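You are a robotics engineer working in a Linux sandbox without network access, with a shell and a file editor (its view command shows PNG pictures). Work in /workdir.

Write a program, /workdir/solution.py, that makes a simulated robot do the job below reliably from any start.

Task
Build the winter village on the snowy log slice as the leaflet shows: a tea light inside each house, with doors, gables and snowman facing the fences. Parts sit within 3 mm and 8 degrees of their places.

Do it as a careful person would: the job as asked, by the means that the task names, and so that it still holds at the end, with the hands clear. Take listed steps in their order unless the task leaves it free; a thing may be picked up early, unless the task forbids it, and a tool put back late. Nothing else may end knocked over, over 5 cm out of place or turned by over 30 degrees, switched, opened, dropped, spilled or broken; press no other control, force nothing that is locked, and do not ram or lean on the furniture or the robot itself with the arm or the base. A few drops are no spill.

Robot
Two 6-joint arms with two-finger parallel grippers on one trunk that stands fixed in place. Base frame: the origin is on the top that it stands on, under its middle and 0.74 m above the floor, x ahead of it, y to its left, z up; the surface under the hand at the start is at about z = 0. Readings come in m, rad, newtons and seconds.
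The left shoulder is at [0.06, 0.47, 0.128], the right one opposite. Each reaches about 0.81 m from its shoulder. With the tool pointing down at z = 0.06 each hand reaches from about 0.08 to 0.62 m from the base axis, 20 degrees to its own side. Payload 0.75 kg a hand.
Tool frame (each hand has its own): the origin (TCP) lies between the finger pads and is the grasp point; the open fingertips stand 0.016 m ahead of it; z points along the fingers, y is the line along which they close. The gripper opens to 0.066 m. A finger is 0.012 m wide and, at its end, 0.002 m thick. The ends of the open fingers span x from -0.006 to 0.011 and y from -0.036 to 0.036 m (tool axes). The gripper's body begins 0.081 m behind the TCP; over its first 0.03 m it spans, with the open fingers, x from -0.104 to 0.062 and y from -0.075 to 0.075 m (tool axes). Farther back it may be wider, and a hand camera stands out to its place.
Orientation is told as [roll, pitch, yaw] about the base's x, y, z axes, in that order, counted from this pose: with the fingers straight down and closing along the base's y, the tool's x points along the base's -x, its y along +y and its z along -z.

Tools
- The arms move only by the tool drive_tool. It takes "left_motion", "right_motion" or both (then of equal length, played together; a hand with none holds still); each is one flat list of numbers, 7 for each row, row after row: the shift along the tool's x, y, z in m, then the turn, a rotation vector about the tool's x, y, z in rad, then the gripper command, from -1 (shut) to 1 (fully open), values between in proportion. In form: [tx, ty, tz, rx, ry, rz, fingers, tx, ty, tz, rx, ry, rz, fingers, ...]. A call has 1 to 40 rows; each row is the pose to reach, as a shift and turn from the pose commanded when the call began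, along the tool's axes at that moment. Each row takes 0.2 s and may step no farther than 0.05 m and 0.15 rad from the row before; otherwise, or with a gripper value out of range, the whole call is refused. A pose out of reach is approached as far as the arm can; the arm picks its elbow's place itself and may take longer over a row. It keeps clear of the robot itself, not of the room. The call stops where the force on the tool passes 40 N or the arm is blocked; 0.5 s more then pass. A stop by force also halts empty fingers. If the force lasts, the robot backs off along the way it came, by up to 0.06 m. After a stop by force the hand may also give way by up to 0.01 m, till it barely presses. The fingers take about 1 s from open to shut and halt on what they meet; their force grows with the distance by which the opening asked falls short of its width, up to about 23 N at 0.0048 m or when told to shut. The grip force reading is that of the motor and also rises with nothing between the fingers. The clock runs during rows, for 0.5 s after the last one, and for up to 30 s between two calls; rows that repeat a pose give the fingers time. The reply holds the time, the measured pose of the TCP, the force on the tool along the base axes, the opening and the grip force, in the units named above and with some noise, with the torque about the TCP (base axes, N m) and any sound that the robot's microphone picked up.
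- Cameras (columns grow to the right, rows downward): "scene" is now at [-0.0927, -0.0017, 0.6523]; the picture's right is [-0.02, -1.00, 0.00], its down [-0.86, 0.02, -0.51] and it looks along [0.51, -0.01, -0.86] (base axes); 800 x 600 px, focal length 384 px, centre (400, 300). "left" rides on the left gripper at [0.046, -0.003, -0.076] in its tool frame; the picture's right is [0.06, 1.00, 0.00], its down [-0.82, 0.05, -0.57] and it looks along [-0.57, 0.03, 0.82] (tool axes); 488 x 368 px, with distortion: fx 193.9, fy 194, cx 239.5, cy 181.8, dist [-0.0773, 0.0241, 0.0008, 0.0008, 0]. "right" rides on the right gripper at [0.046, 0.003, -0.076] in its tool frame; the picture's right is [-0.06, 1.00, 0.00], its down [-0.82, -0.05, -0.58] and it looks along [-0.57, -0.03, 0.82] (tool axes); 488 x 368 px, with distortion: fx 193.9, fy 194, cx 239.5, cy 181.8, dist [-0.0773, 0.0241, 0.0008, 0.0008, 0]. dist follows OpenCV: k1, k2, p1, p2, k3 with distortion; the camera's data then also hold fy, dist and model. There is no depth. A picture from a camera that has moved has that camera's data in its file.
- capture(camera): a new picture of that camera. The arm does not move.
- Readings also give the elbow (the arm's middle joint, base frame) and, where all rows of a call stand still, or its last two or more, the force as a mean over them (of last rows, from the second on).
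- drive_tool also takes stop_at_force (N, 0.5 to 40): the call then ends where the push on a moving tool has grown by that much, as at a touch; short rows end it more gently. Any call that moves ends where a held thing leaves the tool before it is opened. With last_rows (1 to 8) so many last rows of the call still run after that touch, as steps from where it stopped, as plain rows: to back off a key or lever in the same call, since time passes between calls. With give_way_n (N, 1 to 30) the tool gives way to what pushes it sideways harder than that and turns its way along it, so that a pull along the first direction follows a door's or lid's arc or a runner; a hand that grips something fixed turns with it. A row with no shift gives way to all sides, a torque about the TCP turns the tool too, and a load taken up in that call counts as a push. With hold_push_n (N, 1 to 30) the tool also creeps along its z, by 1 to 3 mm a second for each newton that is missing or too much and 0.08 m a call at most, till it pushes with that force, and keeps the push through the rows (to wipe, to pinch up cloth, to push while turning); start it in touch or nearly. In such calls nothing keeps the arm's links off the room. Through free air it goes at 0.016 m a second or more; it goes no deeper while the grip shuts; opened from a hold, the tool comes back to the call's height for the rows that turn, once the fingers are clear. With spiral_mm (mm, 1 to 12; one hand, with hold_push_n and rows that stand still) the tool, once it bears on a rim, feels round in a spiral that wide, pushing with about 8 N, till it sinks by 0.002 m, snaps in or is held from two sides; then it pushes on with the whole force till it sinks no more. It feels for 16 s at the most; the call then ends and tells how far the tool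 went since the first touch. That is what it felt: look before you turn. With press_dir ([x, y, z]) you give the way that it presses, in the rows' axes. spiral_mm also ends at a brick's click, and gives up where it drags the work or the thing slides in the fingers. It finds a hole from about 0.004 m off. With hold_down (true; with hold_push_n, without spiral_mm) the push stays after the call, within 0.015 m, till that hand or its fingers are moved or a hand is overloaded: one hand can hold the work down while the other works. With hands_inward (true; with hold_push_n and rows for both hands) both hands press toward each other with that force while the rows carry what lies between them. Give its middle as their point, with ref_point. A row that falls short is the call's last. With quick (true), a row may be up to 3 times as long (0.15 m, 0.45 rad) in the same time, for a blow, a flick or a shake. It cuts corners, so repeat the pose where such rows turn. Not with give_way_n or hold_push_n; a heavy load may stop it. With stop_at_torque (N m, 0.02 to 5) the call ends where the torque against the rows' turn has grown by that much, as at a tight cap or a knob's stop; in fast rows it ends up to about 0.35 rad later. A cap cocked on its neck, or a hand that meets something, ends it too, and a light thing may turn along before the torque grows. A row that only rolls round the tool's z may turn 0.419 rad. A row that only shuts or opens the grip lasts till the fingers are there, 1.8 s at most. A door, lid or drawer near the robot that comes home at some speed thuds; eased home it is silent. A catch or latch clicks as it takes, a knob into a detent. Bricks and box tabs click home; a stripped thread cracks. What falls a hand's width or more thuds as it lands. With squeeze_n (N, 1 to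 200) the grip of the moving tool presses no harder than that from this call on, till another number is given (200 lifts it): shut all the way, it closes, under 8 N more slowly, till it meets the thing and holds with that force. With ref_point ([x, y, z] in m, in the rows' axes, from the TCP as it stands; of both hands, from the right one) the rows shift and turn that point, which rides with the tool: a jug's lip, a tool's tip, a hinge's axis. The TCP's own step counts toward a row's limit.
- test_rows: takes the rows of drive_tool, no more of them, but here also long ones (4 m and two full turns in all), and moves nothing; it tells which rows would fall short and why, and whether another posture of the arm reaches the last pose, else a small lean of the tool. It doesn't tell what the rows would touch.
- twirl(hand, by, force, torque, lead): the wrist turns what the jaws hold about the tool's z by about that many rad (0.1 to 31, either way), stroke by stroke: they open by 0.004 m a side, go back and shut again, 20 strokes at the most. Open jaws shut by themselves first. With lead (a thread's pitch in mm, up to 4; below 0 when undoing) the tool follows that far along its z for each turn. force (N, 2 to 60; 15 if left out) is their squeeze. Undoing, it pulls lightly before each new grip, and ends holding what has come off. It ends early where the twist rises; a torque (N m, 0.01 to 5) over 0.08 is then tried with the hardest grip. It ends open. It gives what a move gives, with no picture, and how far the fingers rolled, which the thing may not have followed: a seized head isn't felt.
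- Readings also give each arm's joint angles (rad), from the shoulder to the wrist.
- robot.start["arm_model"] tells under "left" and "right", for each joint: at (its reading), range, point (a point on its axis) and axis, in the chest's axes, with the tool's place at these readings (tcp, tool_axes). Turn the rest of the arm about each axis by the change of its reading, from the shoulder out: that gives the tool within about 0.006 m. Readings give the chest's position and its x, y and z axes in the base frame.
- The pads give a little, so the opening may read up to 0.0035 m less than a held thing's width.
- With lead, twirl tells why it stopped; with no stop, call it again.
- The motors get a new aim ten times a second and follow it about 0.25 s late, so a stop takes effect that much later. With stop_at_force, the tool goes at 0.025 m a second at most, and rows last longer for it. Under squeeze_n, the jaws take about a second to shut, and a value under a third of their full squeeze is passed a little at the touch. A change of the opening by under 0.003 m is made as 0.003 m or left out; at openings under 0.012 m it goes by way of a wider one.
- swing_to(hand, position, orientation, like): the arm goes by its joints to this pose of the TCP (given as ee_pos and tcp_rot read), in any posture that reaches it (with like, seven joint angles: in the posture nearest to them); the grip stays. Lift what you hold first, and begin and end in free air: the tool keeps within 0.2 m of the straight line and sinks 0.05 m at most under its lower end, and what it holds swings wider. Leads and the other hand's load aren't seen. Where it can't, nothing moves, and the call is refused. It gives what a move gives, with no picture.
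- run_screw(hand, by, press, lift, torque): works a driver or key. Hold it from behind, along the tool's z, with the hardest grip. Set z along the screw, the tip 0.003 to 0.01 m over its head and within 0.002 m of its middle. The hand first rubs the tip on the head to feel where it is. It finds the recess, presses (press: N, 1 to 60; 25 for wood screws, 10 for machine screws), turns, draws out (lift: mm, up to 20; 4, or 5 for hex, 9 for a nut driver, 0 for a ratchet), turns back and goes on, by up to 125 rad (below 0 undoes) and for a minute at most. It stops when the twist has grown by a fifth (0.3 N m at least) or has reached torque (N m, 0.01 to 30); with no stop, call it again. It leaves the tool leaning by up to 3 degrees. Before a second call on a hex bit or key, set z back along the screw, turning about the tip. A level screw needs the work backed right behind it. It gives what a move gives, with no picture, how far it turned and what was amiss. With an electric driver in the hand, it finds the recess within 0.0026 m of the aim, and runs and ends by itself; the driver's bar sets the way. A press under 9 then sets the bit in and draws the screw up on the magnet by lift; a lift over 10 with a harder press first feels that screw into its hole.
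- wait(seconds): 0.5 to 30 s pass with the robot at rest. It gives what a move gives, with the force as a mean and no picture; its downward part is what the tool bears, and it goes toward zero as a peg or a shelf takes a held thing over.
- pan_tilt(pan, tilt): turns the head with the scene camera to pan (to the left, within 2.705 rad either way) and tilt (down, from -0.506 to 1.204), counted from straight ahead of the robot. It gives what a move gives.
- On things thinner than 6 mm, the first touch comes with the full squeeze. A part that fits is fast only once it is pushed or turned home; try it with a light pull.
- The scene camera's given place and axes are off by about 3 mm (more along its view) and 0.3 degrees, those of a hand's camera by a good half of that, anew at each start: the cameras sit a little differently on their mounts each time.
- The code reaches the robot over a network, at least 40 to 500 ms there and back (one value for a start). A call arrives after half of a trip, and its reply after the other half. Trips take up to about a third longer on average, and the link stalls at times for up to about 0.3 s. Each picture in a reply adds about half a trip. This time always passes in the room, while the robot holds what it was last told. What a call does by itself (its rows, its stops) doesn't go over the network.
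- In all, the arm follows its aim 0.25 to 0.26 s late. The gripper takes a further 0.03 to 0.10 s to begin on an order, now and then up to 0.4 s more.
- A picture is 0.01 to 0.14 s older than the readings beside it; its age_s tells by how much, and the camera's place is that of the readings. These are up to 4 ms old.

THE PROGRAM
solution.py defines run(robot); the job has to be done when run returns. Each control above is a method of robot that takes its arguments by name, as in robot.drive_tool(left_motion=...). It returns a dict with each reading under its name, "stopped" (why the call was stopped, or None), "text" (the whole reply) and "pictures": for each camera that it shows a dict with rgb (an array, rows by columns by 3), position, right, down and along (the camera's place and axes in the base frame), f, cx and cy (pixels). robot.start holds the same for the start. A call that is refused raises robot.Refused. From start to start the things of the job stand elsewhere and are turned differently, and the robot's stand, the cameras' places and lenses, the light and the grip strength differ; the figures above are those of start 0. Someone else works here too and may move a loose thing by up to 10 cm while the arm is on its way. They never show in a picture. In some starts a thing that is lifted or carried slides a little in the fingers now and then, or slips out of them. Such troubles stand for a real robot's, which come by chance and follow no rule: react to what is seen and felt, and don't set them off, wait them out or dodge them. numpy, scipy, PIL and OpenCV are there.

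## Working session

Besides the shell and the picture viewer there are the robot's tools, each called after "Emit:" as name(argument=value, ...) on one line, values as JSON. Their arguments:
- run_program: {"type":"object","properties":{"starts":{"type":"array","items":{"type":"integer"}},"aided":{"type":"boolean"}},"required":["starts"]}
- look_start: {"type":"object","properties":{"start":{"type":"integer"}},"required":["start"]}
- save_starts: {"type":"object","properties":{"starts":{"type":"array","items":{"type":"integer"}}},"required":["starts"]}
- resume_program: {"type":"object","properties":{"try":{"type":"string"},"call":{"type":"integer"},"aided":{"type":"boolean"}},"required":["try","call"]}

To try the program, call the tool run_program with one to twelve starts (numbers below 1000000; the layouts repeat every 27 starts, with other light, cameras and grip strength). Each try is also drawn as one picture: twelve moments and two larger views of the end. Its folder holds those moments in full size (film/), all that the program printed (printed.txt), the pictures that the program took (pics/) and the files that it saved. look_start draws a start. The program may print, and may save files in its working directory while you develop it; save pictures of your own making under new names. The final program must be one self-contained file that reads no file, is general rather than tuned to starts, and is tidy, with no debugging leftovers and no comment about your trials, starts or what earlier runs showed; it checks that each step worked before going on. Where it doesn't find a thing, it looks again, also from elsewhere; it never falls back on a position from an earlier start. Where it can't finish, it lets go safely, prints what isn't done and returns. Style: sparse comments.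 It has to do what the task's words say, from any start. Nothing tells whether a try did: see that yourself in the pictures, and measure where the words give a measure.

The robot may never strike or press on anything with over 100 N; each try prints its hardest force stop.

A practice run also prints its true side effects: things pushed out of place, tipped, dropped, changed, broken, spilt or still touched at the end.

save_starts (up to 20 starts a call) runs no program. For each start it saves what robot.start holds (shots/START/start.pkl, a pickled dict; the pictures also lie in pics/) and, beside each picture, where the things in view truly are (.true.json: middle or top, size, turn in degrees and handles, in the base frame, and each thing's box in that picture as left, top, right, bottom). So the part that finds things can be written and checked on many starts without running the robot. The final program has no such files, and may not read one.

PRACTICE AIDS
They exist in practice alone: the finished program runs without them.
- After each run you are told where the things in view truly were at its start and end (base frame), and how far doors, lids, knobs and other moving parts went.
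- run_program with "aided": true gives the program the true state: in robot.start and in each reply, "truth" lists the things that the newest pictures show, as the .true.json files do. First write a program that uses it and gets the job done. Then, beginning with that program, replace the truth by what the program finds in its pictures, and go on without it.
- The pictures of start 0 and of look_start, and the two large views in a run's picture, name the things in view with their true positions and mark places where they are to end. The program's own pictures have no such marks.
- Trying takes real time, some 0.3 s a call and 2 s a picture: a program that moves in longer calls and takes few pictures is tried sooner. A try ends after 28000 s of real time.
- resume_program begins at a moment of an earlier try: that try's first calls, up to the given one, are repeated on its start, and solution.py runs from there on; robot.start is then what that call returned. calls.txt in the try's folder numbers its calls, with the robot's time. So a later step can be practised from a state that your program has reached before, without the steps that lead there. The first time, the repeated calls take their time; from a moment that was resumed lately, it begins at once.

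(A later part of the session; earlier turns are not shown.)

```bash
cd /workdir && cat src/d_arm.py src/e_space.py
```

```text
# ---------------------------------------------------------------- arms

UPPER_ARM, ELBOW_BEND, FOREARM, WRIST = np.hypot(300, 59.55), np.arctan2(59.55, 300), 300, 199.7
LOWEST = np.array([-3.054, -1.815, .035, -3.054, .25, -3.054]) + .06
HIGHEST = np.array([3.054, 1.2217, 3.107, 3.054, 2.199, 3.054]) - .06
POINTING_DOWN = np.diag([-1., 1, -1])
JITTER = np.array([1.4, 1.8, 3.5, 2.2, 3.2, 2.5]) / 1000
SHAKE = np.sin(np.arange(1, 12)[:, None] * np.pi / [3, 3, 3, 3, 3, 2] + [0, 0, 0, 0, 1.57, 0]) * [3, 0, 0, 8, 12, 11] / 1000
SHOULDER, WRIST_PITCH = np.eye(6)[[1, 4]]
CALIBRATION_SPREAD = np.r_[np.array([1.2, .8, .8, 3, 1.5, 4]) * DEG, spread(2, 2, 2, .2, .2, .2), 5, 5, 2]


class Setback(Exception):
    """A step did not go as planned; the job looks again and goes on from what it finds."""


def wrap(a):
    return (a + np.pi) % (2 * np.pi) - np.pi


def forward(shoulder, q):
    q = np.moveaxis(q, -1, 0)
    waist = shift(shoulder) @ turn(Z, q[0])
    elbow = waist @ turn(Y, q[1] + ELBOW_BEND) @ shift(UPPER_ARM * Z) @ turn(Y, q[2] - ELBOW_BEND)
    return elbow @ shift(FOREARM * Z) @ turn(Z, q[3]) @ turn(Y, q[4]) @ turn(Z, q[5]) @ shift(WRIST * Z)


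def inverse(shoulder, T):
    """Joint angles, elbow up; NaN beyond reach."""
    x, y, z = np.moveaxis(point(T, -WRIST * Z) - shoulder, -1, 0)
    c = (x * x + y * y + z * z - UPPER_ARM ** 2 - FOREARM ** 2) / (2 * UPPER_ARM * FOREARM)
    bend = np.arccos(np.clip(c, -1, 1))
    waist = np.arctan2(y, x)
    lean = np.arctan2(np.hypot(x, y), z) - np.arctan2(FOREARM * np.sin(bend), UPPER_ARM + FOREARM * np.cos(bend))
    M = inv(turn(Z, waist) @ turn(Y, lean + bend)) @ T
    q = np.stack([waist, lean - ELBOW_BEND, bend + ELBOW_BEND, np.arctan2(M[..., 1, 2], M[..., 0, 2]), tilt_of(M),
                  np.arctan2(M[..., 2, 1], -M[..., 2, 0])], -1)
    return np.where((abs(c) < .96)[..., None], q, np.nan)


def leeway(q):
    """How far the joints are from their limits, and the hand's back from the forearm."""
    wrist = np.interp(abs(q[..., 5]), (2.4, 2.8), (2.07, 1.8)) - q[..., 4]
    return np.minimum(np.minimum(q - LOWEST, HIGHEST - q).min(-1), wrist)


def sag(q):
    """How far gravity moves each joint from its aim."""
    return np.array([0, .02 * np.sin(q[1] + ELBOW_BEND) + .007 * np.sin(q[1] + q[2] + q[4]), 0, 0, 0, 0])


def friction(q):
    """How far each joint's aim has to lead it before it moves."""
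    load = np.sin(q[1] + ELBOW_BEND) + .7 * np.sin(q[1] + q[2]) + .3 * np.sin(q[1] + q[2] + q[4])
    return np.array([2.3, 8 + 8.5 * max(load, 0), 5.5, 3, 4.5, 3]) / 1000


def camera_pose(picture):
    u, _, v = np.linalg.svd(np.array([picture['right'], picture['down'], picture['along']]).T)
    return pose(u @ v, np.array(picture['position']) * 1000)


class Arm:
    def __init__(self, robot, name):
        self.robot, self.name, self.side = robot, name, 1 if name == 'left' else -1
        self.shoulder = np.array([60, 470 * self.side, 128.1])
        self.errors, self.sightings = np.zeros(len(CALIBRATION_SPREAD)), []
        self.opening, self.held, self.tint, self.awkward = OPEN, None, None, []
        self.read(robot.start)
        self.mount = inv(forward(self.shoulder, self.q)) @ camera_pose(robot.start['pictures'][name])
        self.aim = self.q - sag(self.q)

    def read(self, reply):
        R = Rotation.from_euler('xyz', reply[self.name + '_tcp_rot']).as_matrix() @ POINTING_DOWN
        exact = inverse(self.shoulder, pose(R, np.array(reply[self.name + '_ee_pos']) * 1000))
        q = np.delete(reply[self.name + '_joint angles'], 2) * [-self.side, 1, 1, -self.side, 1, -self.side]
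        self.q = exact if abs(exact - q).max() < .005 else q
        self.width, self.push = reply[self.name + '_grip_width'] * 1000, reply[self.name + '_wrist_force'][2]

    def tool(self, q=None, errors=None):
        """Where the tool truly is at these joint readings."""
        errors = self.errors if errors is None else errors
        return forward(self.shoulder + errors[12:15], (self.q if q is None else q) + errors[:6])

    def camera(self, q=None, errors=None):
        errors = self.errors if errors is None else errors
        return self.tool(q, errors) @ self.mount @ from_twist(errors[6:12])

    def joints(self, T, least_leeway=0):
        q = wrap(inverse(self.shoulder + self.errors[12:15], T) - self.errors[:6])
        return np.where(leeway(q)[..., None] > least_leeway, q, np.nan)

    def calibrate(self, T, seen):
        """Adds a sighting of the camera's true pose and fits the errors of the joints and the mount anew."""
        doubt = np.linalg.inv(seen / 4 + np.diag(spread(99, 99, 99, 30, 30, 30) ** -2)) + np.diag(spread(.7, .7, .7, .2, .2, .2) ** 2)
        self.sightings.append((self.q, inv(T), np.linalg.inv(np.linalg.cholesky(doubt))))
        q, back, weight = (np.array(a) for a in zip(*self.sightings))

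        def misfit(errors):
            off = back @ self.camera(q, errors)
            off = np.c_[off[:, :3, 3], Rotation.from_matrix(off[:, :3, :3]).as_rotvec()]
            return np.r_[(weight @ off[..., None]).ravel(), errors / CALIBRATION_SPREAD]

        fit = least_squares(misfit, self.errors, loss='soft_l1', f_scale=1.5, x_scale=CALIBRATION_SPREAD)
        self.errors = fit.x
        note('cal', self.name, fit.x[:6] / DEG, fit.x[6:9], fit.x[12:], 'res', fit.fun[-21:-15])

    def slack(self):
        """How far each joint's aim pulls ahead of it."""
        return self.aim + sag(self.q) - self.q

    def send(self, aims, touching=False, **options):
        """Plays joint aims as rows of the tool. In free air, what the joints then read corrects the reckoned aim."""
        before, trail = self.q, np.r_[[self.aim], aims]
        for first in range(0, len(aims), 40):
            part = aims[first:first + 40]
            steps = inv(forward(self.shoulder, self.aim)) @ forward(self.shoulder, part)
            rows = np.c_[steps[:, :3, 3] / 1000, Rotation.from_matrix(steps[:, :3, :3]).as_rotvec(),
                         np.full(len(part), 2 * self.opening / OPEN - 1)]
            try:
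                reply = self.robot.drive_tool(**{self.name + '_motion': rows.ravel().tolist()}, **options)
            except self.robot.Refused as refusal:
                raise Setback(str(refusal)) from None
            self.read(reply)
            self.aim = part[-1]
            if reply['stopped'] or 'out of reach' in reply['text']:
                self.aim = self.q
                raise Setback(reply['stopped'] or 'a pose is out of reach')
        if not touching:
            if norm(reply[self.name + '_wrist_force']) > 18:
                raise Setback('the hand has met something')
            limit, way = friction(self.q), np.sign(trail[-1] - trail[-3:][0])
            miss = np.where(way * (self.q - before) > .002, way * limit, np.clip(self.slack(), -limit, limit)) - self.slack()
            chance = JITTER * (2 if abs(self.q - before).max() < .2 else .5)
            self.aim = self.aim + miss - .6 * np.clip(miss, -chance, chance)

    def follow(self, way, step=40, rest=1, **options):
        """Moves through joint readings, leading each joint by its friction."""
        if not np.isfinite(way).all():
            raise Setback('a pose is out of reach')
        aims, before, lead = [self.aim], self.q, np.clip(self.slack(), -friction(self.q), friction(self.q))
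        for q in way:
            turned = np.where(abs(q - before) > .0006, np.sign(q - before) * friction(q), lead)
            if abs(turned - lead).max() > .015:
                aims.append(before + .8 * turned - sag(before))
            before, lead = q, turned
            for count in range(1, 200):
                stretch = np.linspace(aims[-1], q + lead - sag(q), count + 1)
                T = forward(self.shoulder, stretch)
                hops = inv(T[:-1]) @ T[1:]
                if norm(hops[:, :3, 3]).max() < step and Rotation.from_matrix(hops[:, :3, :3]).magnitude().max() < .14:
                    break
            aims += list(stretch[1:])
        self.send(np.array(aims[1:] + aims[-1:] * rest), **options)

    def glide(self, T, step=12, **options):
        """Moves the tool straight to a pose."""
        start = self.tool()
        change = twist(inv(start) @ T)
        way = self.joints(start @ from_twist(np.linspace(0, 1, 2 + int(norm(change[:3]) / 30))[1:, None] * change), -.035)
        if not abs(way - self.q).max() < 1:
            raise Setback('a pose is out of reach')
        self.follow(way, step, **options)

    def jacobian(self, at):
        T = self.tool(self.q + np.r_[np.zeros((1, 6)), 1e-5 * np.eye(6)])
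        return offset(T[0], T[1:], at).T / 1e-5

    def settle(self, goal, at, tolerance, tries=5, hovering=False):
        """Brings a point of the tool to where the goal has it, with those joints that spoil least by their jitter.
        When hovering, the shoulder is left to close the gap later. Returns the error that is left."""
        for tried in range(tries + 1):
            J, error = self.jacobian(at) / tolerance[:, None], offset(self.tool(), goal, at) / tolerance
            options = []
            for used in itertools.product((False, True), repeat=6):
                used, change = np.array(used), np.zeros(6)
                free = used | (np.arange(6) == 1) & hovering
                change[free] = np.linalg.lstsq(J[:, free], error, rcond=None)[0]
                left = error - J @ change
                options.append((left @ left + ((J * JITTER * used) ** 2).sum() + .05 * used.sum(), change * used, left))
            left, change = options[0][2], min(options, key=lambda o: o[0])[1]
            note('settle', left * tolerance / spread(1, 1, 1, 1, 1, 1), change * 1000, self.slack() * 1000)
            if max(norm(left[:2]), abs(left[2:]).max()) < 1 or not change.any() or tried == tries:
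                return left * tolerance
            self.follow([self.q + change], 12, rest=0)

    def lower(self, foot, height, depth, force, shakes=()):
        """Lowers a point of the tool to a height and on till it bears with this force, shaking it where it bears early.
        The shoulder alone closes the gap; farther down the wrist keeps the way straight."""
        J = self.jacobian(foot)[:3]
        drop, sink = SHOULDER / -J[2, 1], np.linalg.lstsq(J * (SHOULDER + WRIST_PITCH), -Z, rcond=None)[0]
        reached = height - point(self.tool(), foot)[2]
        rim = self.aim - self.slack() + friction(self.q) * SHOULDER - reached * drop
        lead = np.sign(sink) * friction(self.q) * WRIST_PITCH
        step = np.clip(force * (J[2, 1] / 500) ** 2, 1.5, 4)
        asked, stuck, shakes = max(reached, 0) + .5, False, list(shakes)
        for _ in range(18):
            asked += 0 if stuck else step
            aim = rim + (asked * sink + lead if reached > 2.5 else asked * drop)
            rows = aim + shakes.pop(0) * SHAKE if stuck else np.linspace(self.aim, aim, 2 + int(max(asked - reached, 0) / 5))[1:]
            self.send(np.r_[rows, [aim]], touching=True)
            before, reached = reached, height - point(self.tool(), foot)[2]
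            stuck = self.push > force * (1 if reached - before < step / 2 else 1.6) or asked - reached > 3 + 2 * step
            note('lower', len(rows), asked, reached, self.push, stuck, point(self.tool(), foot)[:2])
            if reached > depth + 1.5 or stuck and (reached > max(depth - 2, 4.5) or not shakes):
                break
        self.send((self.aim - self.slack())[None], touching=True)

    def grip(self, opening, **options):
        self.opening = min(opening, OPEN)
        self.send(self.aim[None], touching=True, **options)

    def pointing_down(self, x, y, z):
        return self.joints(shift([x, y * self.side, z]) @ pose(POINTING_DOWN))

    def looking(self, target, distance, heading, pitch):
        """The tool's pose from which the camera sees the target just beyond the fingertips."""
        T = turn(Z, heading) @ turn(Y, -pitch) @ pose(POINTING_DOWN)
        return shift(target) @ T @ shift(-self.mount[:3, 3] - np.multiply.outer(distance, unit(Z - .25 * X)))


# ---------------------------------------------------------------- free space

class Relief:
    """The height of whatever stands at each place, also widened by several margins."""
    CELL, CORNER, SHAPE, MARGINS = 1.5, np.array([-90, -720]), (560, 960), (0, 1.5, 3, 4.5, 7.5, 12)

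    def __init__(self, heights):
        self.heights = heights

    @classmethod
    def of_room(cls, board, village):
        cells = level(np.indices(cls.SHAPE).reshape(2, -1).T * cls.CELL + cls.CORNER, 0)
        x, y, _ = apply(inv(board), cells).T

        def within(xs, ys):
            return (x > xs[0]) & (x < xs[1]) & (y > ys[0]) & (y < ys[1])

        base = np.hypot(cells[:, 0] - 60, abs(cells[:, 1]) - 470)
        layers = [within(BOARD_X, BOARD_Y) * BOARD_HEIGHT, *[within(*r) * RACK_HEIGHT for r in RACKS],
                  (norm((apply(inv(village), cells)[:, :2] - [2, 0]) / SLICE_SIZE) < 1) * (BOARD_HEIGHT + SLICE_HEIGHT),
                  (abs(y) < 170) * np.clip((x - 170) * 2.25, 0, 285), within((170, 350), (-211, 211)) * 4,
                  ((x > 340) | (y > 640) | (norm(cells) < 55)) * 900, np.interp(base, (58, 60, 109, 110), (220, 95, 95, 0))]
        return cls(np.max(layers, 0).reshape(cls.SHAPE).astype(np.float32))

    def index(self, P):
        ij = np.clip((P[..., :2] - self.CORNER) / self.CELL + .5, 0, np.subtract(self.SHAPE, 1)).astype(np.int32)
        return ij[..., 0] * self.SHAPE[1] + ij[..., 1]

    def height(self, P):
        return self.heights.ravel()[self.index(P)]

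    def including(self, bodies):
        heights = self.heights.copy()
        for mesh, T in bodies:
            P = apply(T, mesh.skin)
            np.maximum.at(heights.ravel(), self.index(P), P[:, 2])
        return Relief(cv2.morphologyEx(heights, cv2.MORPH_CLOSE, np.ones((3, 3))))

    def flooded(self):
        """As if a tall part might stand anywhere."""
        return Relief(np.maximum(self.heights, 110))

    def shrunk(self):
        return Relief(cv2.erode(self.heights, np.ones((2, 2))) - 2.5)

    @cached_property
    def widened(self):
        sizes = [2 * round(m / self.CELL) + 1 for m in self.MARGINS]
        return [cv2.dilate(self.heights, cv2.getStructuringElement(cv2.MORPH_ELLIPSE, (k, k))).ravel() for k in sizes]

    def clearance(self, P, above):
        """For each set of points the widest margin by which all stay clear, or -1."""
        at, z = self.index(P), P[..., 2] - above
        margin = np.max([np.where((z > h[at]).all(-1), m, -1) for m, h in zip(self.MARGINS, self.widened)], 0)
        return np.clip(gap_to_overhangs(P) - above / 2, -1, margin)

    def room(self, arm, q, opening, above=1.5):
        """How clear the hand stays in each posture; -1 where it touches anything or the arm itself."""
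        room = np.full(len(q), -1.)
        ok = np.flatnonzero(leeway(q) > -.05)
        if len(ok):
            q = q[ok]
            T = arm.tool(q)
            hand, wrist = apply(T, HAND_POINTS), point(T, -WRIST * Z)
            elbow = arm.shoulder + point(turn(Z, q[:, 0]) @ turn(Y, q[:, 1] + ELBOW_BEND), UPPER_ARM * Z)
            apart = distance_to(hand[:, HAND_POINTS[:, 2] > -150], arm.shoulder[None], elbow) > 50
            fingers = apply(T, both(FINGER_POINTS, np.broadcast_to(opening, len(room))[ok]))
            forearm = np.linspace(elbow, wrist, 8, axis=1)
            clear = np.minimum(self.clearance(fingers, above), self.clearance(hand, above + 6) - 3)
            room[ok] = np.where(apart & (self.clearance(forearm, 55) > 10), np.maximum(clear, -1), -1)
        return room

    def passable(self, arm, q, need=7):
        """Whether the hand and what it holds stay that clear in each posture."""
        ok = self.room(arm, q, max(arm.width, arm.opening), 1 + need) >= need
        if arm.held is not None and need and ok.any():
            ok[ok] = self.clearance(apply(arm.tool(q[ok]) @ arm.held.in_hand, arm.held.mesh.corners), 10) >= need
        return ok


def gap_to_overhangs(P):
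    gap, far = np.full(P.shape[:-1], 99.), P[..., 0] > 460
    for T, half in OVERHANGS:
        gap[far] = np.minimum(gap[far], norm(np.maximum(abs(apply(inv(BOARD_POSE @ T), P[far])) - half, 0)))
    return gap.min(-1)


def distance_to(P, a, b):
    """The least distance of each set of points from its segment."""
    P, d = P - a[:, None], (b - a)[:, None]
    return norm(P - d * np.clip((P * d).sum(-1) / (d * d).sum(-1), 0, 1)[..., None]).min(1)


def backed(T, distance):
    """The tool's pose drawn back as steeply as its fingers allow."""
    across = T[..., :3, 1]
    return shift(distance * unit(Z - across * across[..., 2:])) @ T


def raised(arm, q, height):
    T = arm.tool(q)
    up = arm.joints(backed(T, height))
    if abs(up - q).max() < .9:
        return up
    return q - SHOULDER * height / max(norm(T[:2, 3] - arm.shoulder[:2]), 300)


def route(arm, goal, relief):
    """Postures that lead to the goal: up, across and down, else by random detours."""
    def clear(a, b, need=7, grace=0, among=relief):
        return among.passable(arm, np.linspace(a, b, 4 + int(abs(b - a) @ [50, 50, 40, 20, 20, 8]))[grace:], need).all()

    if not np.isfinite(goal).all():
        raise Setback('a pose is out of reach')
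    starts, ends = ([[q, raised(arm, q, height)] for height in (0, 20, 45, 75, 110, 150)] for q in (arm.q, goal))
    starts = [way for way in starts if clear(*way, 0, 2)] or starts[:3]
    ends = [way for way in ends if clear(*way, 0)]
    for among in (relief.flooded(), relief):
        for up, down in sorted(np.ndindex(len(starts), len(ends)), key=sum):
            if clear(starts[up][1], ends[down][1], among=among):
                return starts[up][1:] + ends[down][::-1]
    trees, home = (starts[-2:], ends[-2:]), arm.pointing_down(330, 300, 230)
    for attempt in range(400 if ends else 0):
        mine, other = trees[attempt % 2], trees[1 - attempt % 2]
        way = mine[RANDOM.integers(len(mine))]
        q = way[-1] + RANDOM.random() * RANDOM.uniform(.3, 1, 6) * (home - way[-1]) + RANDOM.normal(0, .08, 6)
        if clear(q, q) and clear(way[-1], q, 1 if len(way) == 2 else 7, attempt // 100):
            mine.append(way + [q])
            nearest = min(other, key=lambda way: norm(way[-1] - q) + (len(way) == 2))
            if clear(q, nearest[-1]):
                start, end = (nearest, mine[-1]) if attempt % 2 else (mine[-1], nearest)
                return start[1:] + end[::-1]
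    raise Setback('no free way for the hand')
```

```bash
cd /workdir && cat src/f_grasp.py src/g_scene.py
```

```text
# ---------------------------------------------------------------- grasps

# Into how many equal positions a full turn divides, the squeeze in N, and the tool's best lean and its latitude in degrees.
HANDLING = {'light': (24, 12, 0, 22), 'house': (1, 14, 0, 22), 'roof': (2, 14, 0, 22), 'tower': (4, 14, 0, 22),
            'spire': (4, 14, 0, 22), 'fir': (24, 6, 37, 14), 'lamp': (24, 12, 30, 14), 'snowman': (1, 12, 12, 22),
            'fence': (2, 14, 0, 22)}

# Height of the pads, width, first heading and step between headings of the jaws, least and greatest lean, and a cost.
TRUNK = (8, 16, 0, 15, 82, 180, 6)
GRIPS = {
    'light': [(19.5, 35, 0, 15, 0, 45, 0), (10, 35, 0, 15, 0, 120, 3)],
    'house': [(34, 48, 0, 90, 0, 45, 0), (25, 48, 0, 90, 0, 180, 1)],
    'roof': [(15, 51, 90, 180, 0, 180, 0), (10, 58.6, 0, 180, 0, 180, 6)],
    'tower': [(66, 26, 0, 90, 0, 60, 0), (45, 26, 0, 90, 0, 180, 1)],
    'spire': [(8.5, 29, 0, 90, 0, 120, 0)],
    'green fir': [(28, 35, 0, 15, 0, 120, 0), TRUNK],
    'teal fir': [(27, 28, 0, 15, 0, 120, 0), TRUNK],
    'lamp': [(62, 16, 0, 15, 0, 120, 0)],
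    'snowman': [(23.5, 25.4, 0, 15, 0, 120, 0), (46, 18.6, 0, 15, 0, 45, 1.5)],
    'fence': [(24, 4, 90, 180, 0, 180, 0), (20, 56, 0, 180, 0, 120, 6)],
}

# How far from upright a part rests on its side, where that is not a right angle.
LYING = {'fir': 104, 'snowman': 97, 'spire': 107}
APPROACH = 45


class Part:
    def __init__(self, kind, T):
        self.kind, self.family, self.mesh, self.T = kind, kind.split()[-1], MESHES[kind], T
        self.symmetry, self.squeeze, self.lean, self.latitude = HANDLING[self.family]
        self.round = self.symmetry == 24 or kind == 'snowman'
        self.faint = self.family in ('fir', 'lamp', 'snowman', 'fence')
        self.views, self.rested, self.oriented, self.doubts = [], [], self.symmetry > 1, 0
        self.in_hand = self.as_taken = self.width = None

    @property
    def body(self):
        return self.mesh, self.T

    @property
    def centre(self):
        return point(self.T, self.mesh.centre)

    @property
    def upright(self):
        return self.T[2, 2] > .9995

    def grasps(self):
        """The tool's poses in the part's frame, the widths held and their costs. What lies may be taken by the very tips."""
        found = [(turn(Z, heading * DEG) @ shift(height * Z) @ turn(Y, -lean * DEG) @ pose(POINTING_DOWN) @ shift(-PAD - short * Z),
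                  width, cost + .8 * short)
                 for height, width, first, step, least, most, cost in GRIPS.get(self.kind) or GRIPS[self.family]
                 for heading in range(first, 360, step) for lean in np.arange(-most, most + 1, 7.5) if abs(lean) >= least
                 for short in ((0, 5) if self.T[2, 2] < .5 else (0,))]
        return (np.array(a) for a in zip(*found))

    def blindness(self, grasps):
        """A cost for grasps in which the hand's camera sees the foot, or the snowman's nose, less well."""
        off = abs(np.arctan2(-grasps[:, 2, 0], -grasps[:, 2, 2]) / DEG - self.lean)
        return (off / self.latitude) ** 2 / (1 + off / 50) + 1.5 * (self.family == 'snowman') * (1 + grasps[:, 0, 0])


def differ(A, B, part):
    """Whether two poses of a part are too far apart for one plan."""
    change = offset(np.eye(4), inv(A) @ B, part.mesh.centre)
    return norm(change[:3]) > 8 or norm(change[3:6 - part.round]) > 9 * DEG


def posture_cost(arm, T):
    """How awkward each of the tool's poses is, with the way to it, and the joints for it."""
    cost, q = np.full(len(T), np.inf), np.full((len(T), 6), np.nan)
    ok = np.flatnonzero((T[:, 2, 2] < -.45) & (abs(T[:, 2, 1]) < .75))
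    if len(ok):
        q[ok], back = arm.joints(T[ok]), arm.joints(backed(T[ok], APPROACH))
        near = np.minimum(leeway(q[ok]), leeway(back) + .05)
        bent = np.minimum(q[ok, 2], back[:, 2]) - ELBOW_BEND
        cost[ok] = (3 * (1 + T[ok, 2, 2]) + 2 * T[ok, 2, 1] ** 2 + 4 * np.exp(-near / .08) + 12 * np.exp(-(bent - .28) / .1)
                    + 3 * np.exp(-(q[ok, 4] - .25) / .2) + .05 * q[ok, 5] ** 2)
        cost[ok] += sum(2.5 * np.exp(-(norm(q[ok] - failed) / .4) ** 2) for failed in arm.awkward)
        cost[ok[~(abs(back - q[ok]).max(1) < .7)]] = np.inf
        far = np.flatnonzero((cost < np.inf) & (T[:, 0, 3] > 440))
        cost[far[gap_to_overhangs(apply(backed(T[far], APPROACH), HAND_POINTS)) < 9]] = np.inf
    return cost, q


def openings(arm, q, widths, relief, spares):
    """A cost for how tight each posture is, and the best opening for it."""
    costs = []
    for spare in spares:
        spare = np.minimum(spare, OPEN - widths)
        room = relief.room(arm, q, widths + spare, .5)
        costs.append((np.where(room < 0, np.inf, 5 / (1 + abs(room)) + 12 / spare), widths + spare))
    costs = np.array(costs)
    return costs[costs[:, 0].argmin(0), :, np.arange(len(q))].T


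class Plan:
    """The cheapest way for one of the arms to take a part, or to keep its hold, and bring it to one of the targets."""

    def __init__(self, arms, part, targets, extra, relief, limit, final=False):
        self.cost, self.part, self.arm, self.final = limit, part, None, final
        care = 1 if final else .2
        if part.in_hand is not None:
            arm, grasp = next(arm for arm in arms if arm.held is part), inv(part.in_hand)[None]
            width = np.array([min(arm.width + 1, OPEN - 2)])
            self.deliver(arm, grasp, width, width, care * part.blindness(grasp), targets, extra, relief.shrunk())
            return
        grasps, widths, own = part.grasps()
        tips = apply(part.T @ grasps, both(FINGER_TIP, widths + 8))
        own = own + care * part.blindness(grasps) + 6 * np.exp(-np.maximum(tips[..., 2] - relief.height(tips), 0).min(1) / 2)
        for arm in arms:
            cost, q = posture_cost(arm, part.T @ grasps)
            ok = np.flatnonzero(cost + own < self.cost)
            tight, opening = openings(arm, q[ok], widths[ok], relief, (8, 12, 22))
            cost = (cost + own)[ok] + tight
            ok, cost, opening = (a[cost < self.cost] for a in (ok, cost, opening))
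            self.deliver(arm, grasps[ok], widths[ok], opening, cost, targets, extra, relief)

    def deliver(self, arm, grasps, widths, opening, cost, targets, extra, relief):
        there, q = posture_cost(arm, (targets[:, None] @ grasps).reshape(-1, 4, 4))
        total = (there.reshape(len(targets), len(grasps)) + cost + extra[:, None]).ravel()
        order = np.argsort(total)[:4000]
        for batch in np.array_split(order, 1 + len(order) // 150):
            if not len(batch) or total[batch[0]] + 1.2 >= self.cost:
                break
            tight, release = openings(arm, q[batch], widths[batch % len(grasps)], relief, (6, 9, 14))
            i = (total[batch] + tight).argmin()
            if total[batch[i]] + tight[i] < self.cost:
                target, n = divmod(batch[i], len(grasps))
                self.cost, self.arm, self.target = total[batch[i]] + tight[i], arm, targets[target]
                self.grasp, self.width, self.opening, self.release = grasps[n], widths[n], opening[n], release[i]


def free_spots(relief, clutter, radius, count):
    """Level, empty places on either side, well apart and within easy reach, and a cost for each."""
    heights = relief.heights
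    steps = cv2.morphologyEx(heights, cv2.MORPH_GRADIENT, np.ones((3, 3))) > 1
    space = cv2.distanceTransform(np.uint8(~steps & (heights <= BOARD_HEIGHT)), cv2.DIST_L2, 5).ravel() * relief.CELL
    taken = cv2.distanceTransform(np.uint8(heights <= RACK_HEIGHT), cv2.DIST_L2, 5).ravel() * relief.CELL
    spots = level(np.mgrid[100:560:10, -480:481:10].reshape(2, -1).T, 0)
    spots[:, 2], at = relief.height(spots), relief.index(spots)
    reach = np.hypot(spots[:, 0] - 60, abs(spots[:, 1]) - 470)
    cost = np.where(space[at] > radius + 6, ((reach - 340) / 110) ** 2 + 6 * np.exp(-(taken[at] - radius) / 25), np.inf)
    cost += .1 * cKDTree(clutter[:, :2]).query_ball_point(spots[:, :2], radius + 25, return_length=True)
    kept, open_ = [], cost < np.inf
    for side in (1, -1) * count:
        here = open_ & (spots[:, 1] * side > 0)
        if here.any():
            kept.append(np.where(here, cost, np.inf).argmin())
            open_ &= norm(spots - spots[kept[-1]]) > 85
    return spots[kept], cost[kept]


def prospects(arms, part, poses, relief):
    """How awkward it would be to take a part from each of these poses so that it can then be stood up."""
    grasps, _, own = Part(part.kind, poses[0]).grasps()
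    ok = (grasps[:, 2, 2] < -.45) & (apply(grasps, HAND.corners)[..., 2].min(1) > 8)
    tools, own = (poses[:, None] @ grasps[ok]).reshape(-1, 4, 4), (own + .6 * part.blindness(grasps))[ok]
    cost = np.minimum(*[posture_cost(arm, tools)[0] for arm in arms])
    ok = np.flatnonzero(cost < np.inf)
    cost[ok[relief.clearance(apply(tools[ok], HAND.corners), 8) < 4]] = np.inf
    return np.min(cost.reshape(len(poses), -1) + own, 1, initial=20)


def resting_poses(arms, part, relief, clutter):
    """Where and how a part can be set down to be taken anew, and the cost that is then still to come."""
    attitudes = [np.eye(4)] * (part.family not in ('lamp', 'fence'))
    if part.T[2, 2] < .5 or not attitudes:
        rolled = np.arctan2(part.T[2, 1], -part.T[2, 0]) * part.round
        attitudes += [turn(Y, LYING.get(part.family, 90) * DEG) @ turn(Z, rolled + k * np.pi / 2)
                      for k in range(0, 4, 1 + (part.symmetry == 2))]
    poses, costs = [], []
    for attitude in attitudes:
        corners, standing = apply(attitude, part.mesh.corners), attitude[2, 2] > .5
        middle = point(attitude, part.mesh.centre) * [1, 1, 0] + corners[:, 2].min() * Z
        spots, cost = free_spots(relief, clutter, norm((corners - middle)[:, :2]).max(), 5 if standing else 3)
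        poses.append((shift(spots)[:, None] @ turn(Z, np.arange(18) * 20 * DEG) @ shift(-middle) @ attitude).reshape(-1, 4, 4))
        costs.append(np.repeat(cost, 18) + (6 if standing else 17 + prospects(arms, part, poses[-1], relief)))
    poses = np.concatenate(poses)
    in_vain = sum((norm(poses[:, :3, 3] - T[:3, 3]) < 150) & (poses[:, :3, 2] @ T[:3, 2] > .85) for T in part.rested if T[2, 2] < .5)
    return poses, np.concatenate(costs) + 8 * in_vain


# ---------------------------------------------------------------- what is known of the table

BOARD_POINTS = level(np.mgrid[-160:145:10, -390:395:10].reshape(2, -1).T, BOARD_HEIGHT)
BOARD_POINTS = apply(BOARD_POSE, BOARD_POINTS[norm(BOARD_POINTS[:, :2] / (SLICE_SIZE + 20)) > 1])
FURNITURE = [(mesh, BOARD_POSE) for mesh in (BOARD_MESH, LEAFLET, TABLE_MESH)]
CLOSE, SIGHTING = (4, 2.5, 1.3, .8), spread(1.5, 1.5, .7, .2, .2, .5)

# The leaflet's steps: the part, its recess, the step that it stands on, and the heights of the rim and of its seat.
STEPS = (
    *[('tea light', colour, None, -6, -10) for colour in ('red', 'white', 'blue')],
    *[(colour + ' house', colour, None, 0, -6) for colour in ('red', 'white', 'blue')],
    *[(colour + ' roof', colour, 3 + i, 46, 39.8) for i, colour in enumerate(('red', 'white', 'blue'))],
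    ('tower', 'tower', None, 0, -10), ('spire', 'tower', 9, 90.5, 83),
    ('green fir', 'back', None, 0, -10), ('green fir', 'left', None, 0, -10), ('teal fir', 'right', None, 0, -10),
    ('lamp', 'lamp', None, 0, -10), ('snowman', 'snowman', None, 0, -10),
    ('fence', 'left slot', None, 0, -10), ('fence', 'right slot', None, 0, -10),
)


def levelled(T):
    return shift([*T[:2, 3], BOARD_HEIGHT + SLICE_HEIGHT]) @ turn(Z, yaw_of(T))


class Scene:
    """The poses of the slice and of the parts, and which steps are built."""

    def __init__(self):
        self.village = BOARD_POSE @ shift([-2, 0, BOARD_HEIGHT + SLICE_HEIGHT])
        self.ground = Relief.of_room(BOARD_POSE, self.village)
        self.parts, self.built, self.clutter = [], {}, np.zeros((0, 3))

    def slice(self):
        return [(HOLES, self.village), (SLICE, self.village)]

    def loose(self):
        return [p for p in self.parts if p not in self.built.values()]

    def bodies(self, *without):
        return [p.body for p in self.parts if p not in without] + [(SLICE, self.village), FURNITURE[0]]

    def relief(self, without=None):
        return self.ground.including([p.body for p in self.parts if p is not without and p.in_hand is None])

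    def seat(self, index):
        """The pose in which a step's part is to end, and how far below the rim that is."""
        _, recess, under, rim, seat = STEPS[index]
        base = self.village @ shift([*RECESSES[recess][0], 0]) if under is None else self.built[under].T
        return base @ shift(seat * Z), rim - seat

    def seats(self, index, part):
        return self.seat(index)[0] @ turn(Z, np.arange(part.symmetry) * 2 * np.pi / part.symmetry)

    def forget(self, part):
        self.parts.remove(part)
        self.built = {i: p for i, p in self.built.items() if p is not part}
        self.built = {i: p for i, p in self.built.items() if STEPS[i][2] is None or STEPS[i][2] in self.built}

    def move_village(self, T):
        for part in self.built.values():
            part.T = rigid(T @ inv(self.village) @ part.T)
        self.village = rigid(T)

    def fit_village(self, views, sigma, widths=CLOSE):
        """Fits the slice and what is built on it to the views. Returns the share of edges that they confirm."""
        def joined():
            return self.slice() + [p.body for p in self.built.values()]

        self.move_village(levelled(self.village))
        others = [p.body for p in self.loose()]
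        self.move_village(refine(joined(), views, sigma, self.village, others, widths)[0] @ self.village)
        return np.divide(*agreement(joined(), views, others))

    def find_village(self, views):
        """Looks for the slice where it was, and else all around."""
        before, sigma = levelled(self.village), spread(4, 4, .05, .02, .02, 3)
        tried = [(self.fit_village(views, sigma), self.village)]
        if tried[0][0] < .5:
            best = climb(lambda v: evidence(SLICE, before @ from_twist(v), views), spread(60, 60, 0, 0, 0, 20), 8)
            for change in RANDOM.standard_normal((12, 6)) * spread(3, 3, 0, 0, 0, 5):
                self.move_village(before @ from_twist(best + change))
                tried.append((self.fit_village(views, 2 * sigma, (7, *CLOSE)), self.village))
        share, T = max(tried, key=lambda t: t[0])
        note('find village', share, T)
        self.move_village(T if share > .35 else before)
        if share <= .35:
            raise Setback('the log slice is not to be seen')
        self.ground = Relief.of_room(BOARD_POSE, self.village)

    def register(self, view):
        """Corrects a view's pose by the slice."""
        M = refine(self.slice(), [view], SIGHTING, self.village, [p.body for p in self.parts], CLOSE)[0]
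        view.T = inv(M) @ view.T

    def refit(self, part, views, sigma, widths=CLOSE, start=None):
        """A part's pose as the views have it near the known one, the share of edges confirmed, and their length."""
        others, T = self.bodies(part), part.T if start is None else start
        T = refine([(part.mesh, T)], views, sigma, None, others, widths)[0] @ T
        if part.family == 'snowman' and part.oriented:
            T = refine([(part.mesh, T)], views, spread(.2, .2, .1, .1, .1, 8), T, others, CLOSE[1:])[0] @ T
        found, due = agreement([(part.mesh, T)], views, others)
        return T, found / due, due

    def seated(self, index, part, views):
        """Whether the views show the part in this step's seat. Its pose is corrected either way."""
        free, share, _ = self.refit(part, views, spread(1, 1, 3, 2.5, 2.5, 3))
        seat = part.T = max(self.seats(index, part), key=lambda T: np.trace(inv(T) @ free))
        snug, snug_share, _ = self.refit(part, views, spread(.3, .3, .2, .3, .3, 1), CLOSE[1:])
        part.T = free if share > snug_share + .08 else snug
        off = offset(seat, part.T, part.mesh.centre)
        note('SEATED', part.kind, offset(seat, free, part.mesh.centre) / spread(1, 1, 1, 1, 1, 1), share, offset(seat, snug, part.mesh.centre) / spread(1, 1, 1, 1, 1, 1), snug_share, views[-1], [part.body], self.bodies(part))
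        return (max(share, snug_share) > (.22 if part.faint else .35) and norm(off[:2]) < 3
                and off[2] < .55 * self.seat(index)[1] + .5 and norm(off[3:5 + (part.symmetry < 24)]) < 4.5 * DEG)

    def update(self, views):
        """Keeps the parts that the views still show in their places, and searches for the others."""
        self.find_village(views)
        for part in [p for p in self.parts if p.in_hand is None]:
            T, share, due = self.refit(part, views, spread(1, 1, .3, .3, .3, 2), (2, 1.3, .8))
            note('keep', part.kind, share, due)
            if due > 20 and share < .25:
                self.forget(part)
            elif part in self.loose():
                part.T = T
        for index, part in list(self.built.items()):
            uppermost = not any(STEPS[i][1] == STEPS[index][1] for i in self.built if i > index)
            if uppermost and part.doubts < 2 and not self.seated(index, part, views):
                part.doubts += 1
                del self.built[index]
        for view in views:
            for body in self.slice()[:1] + self.bodies():
                view.explain(*body)
            table, leaflet = (view.cover(apply(BOARD_POSE, mesh.quads)) for mesh in (TABLE_MESH, LEAFLET))
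            view.known[(~table | leaflet | view.cover(ARM_BASES.quads)).ravel()] = 255
        missing = Counter(step[0] for step in STEPS) - Counter(p.kind for p in self.parts)
        for kind, T in find(missing.elements(), views, self.bodies(), self.ground):
            self.parts.append(Part(kind, T))
            note('found', kind, T)
        self.clutter = occupied(views, table_spots(self.ground, 6))
        note('clutter', len(self.clutter))
        for part in self.parts:
            part.views = [v for v in views if v.shows(part.centre[None])[0]]
```

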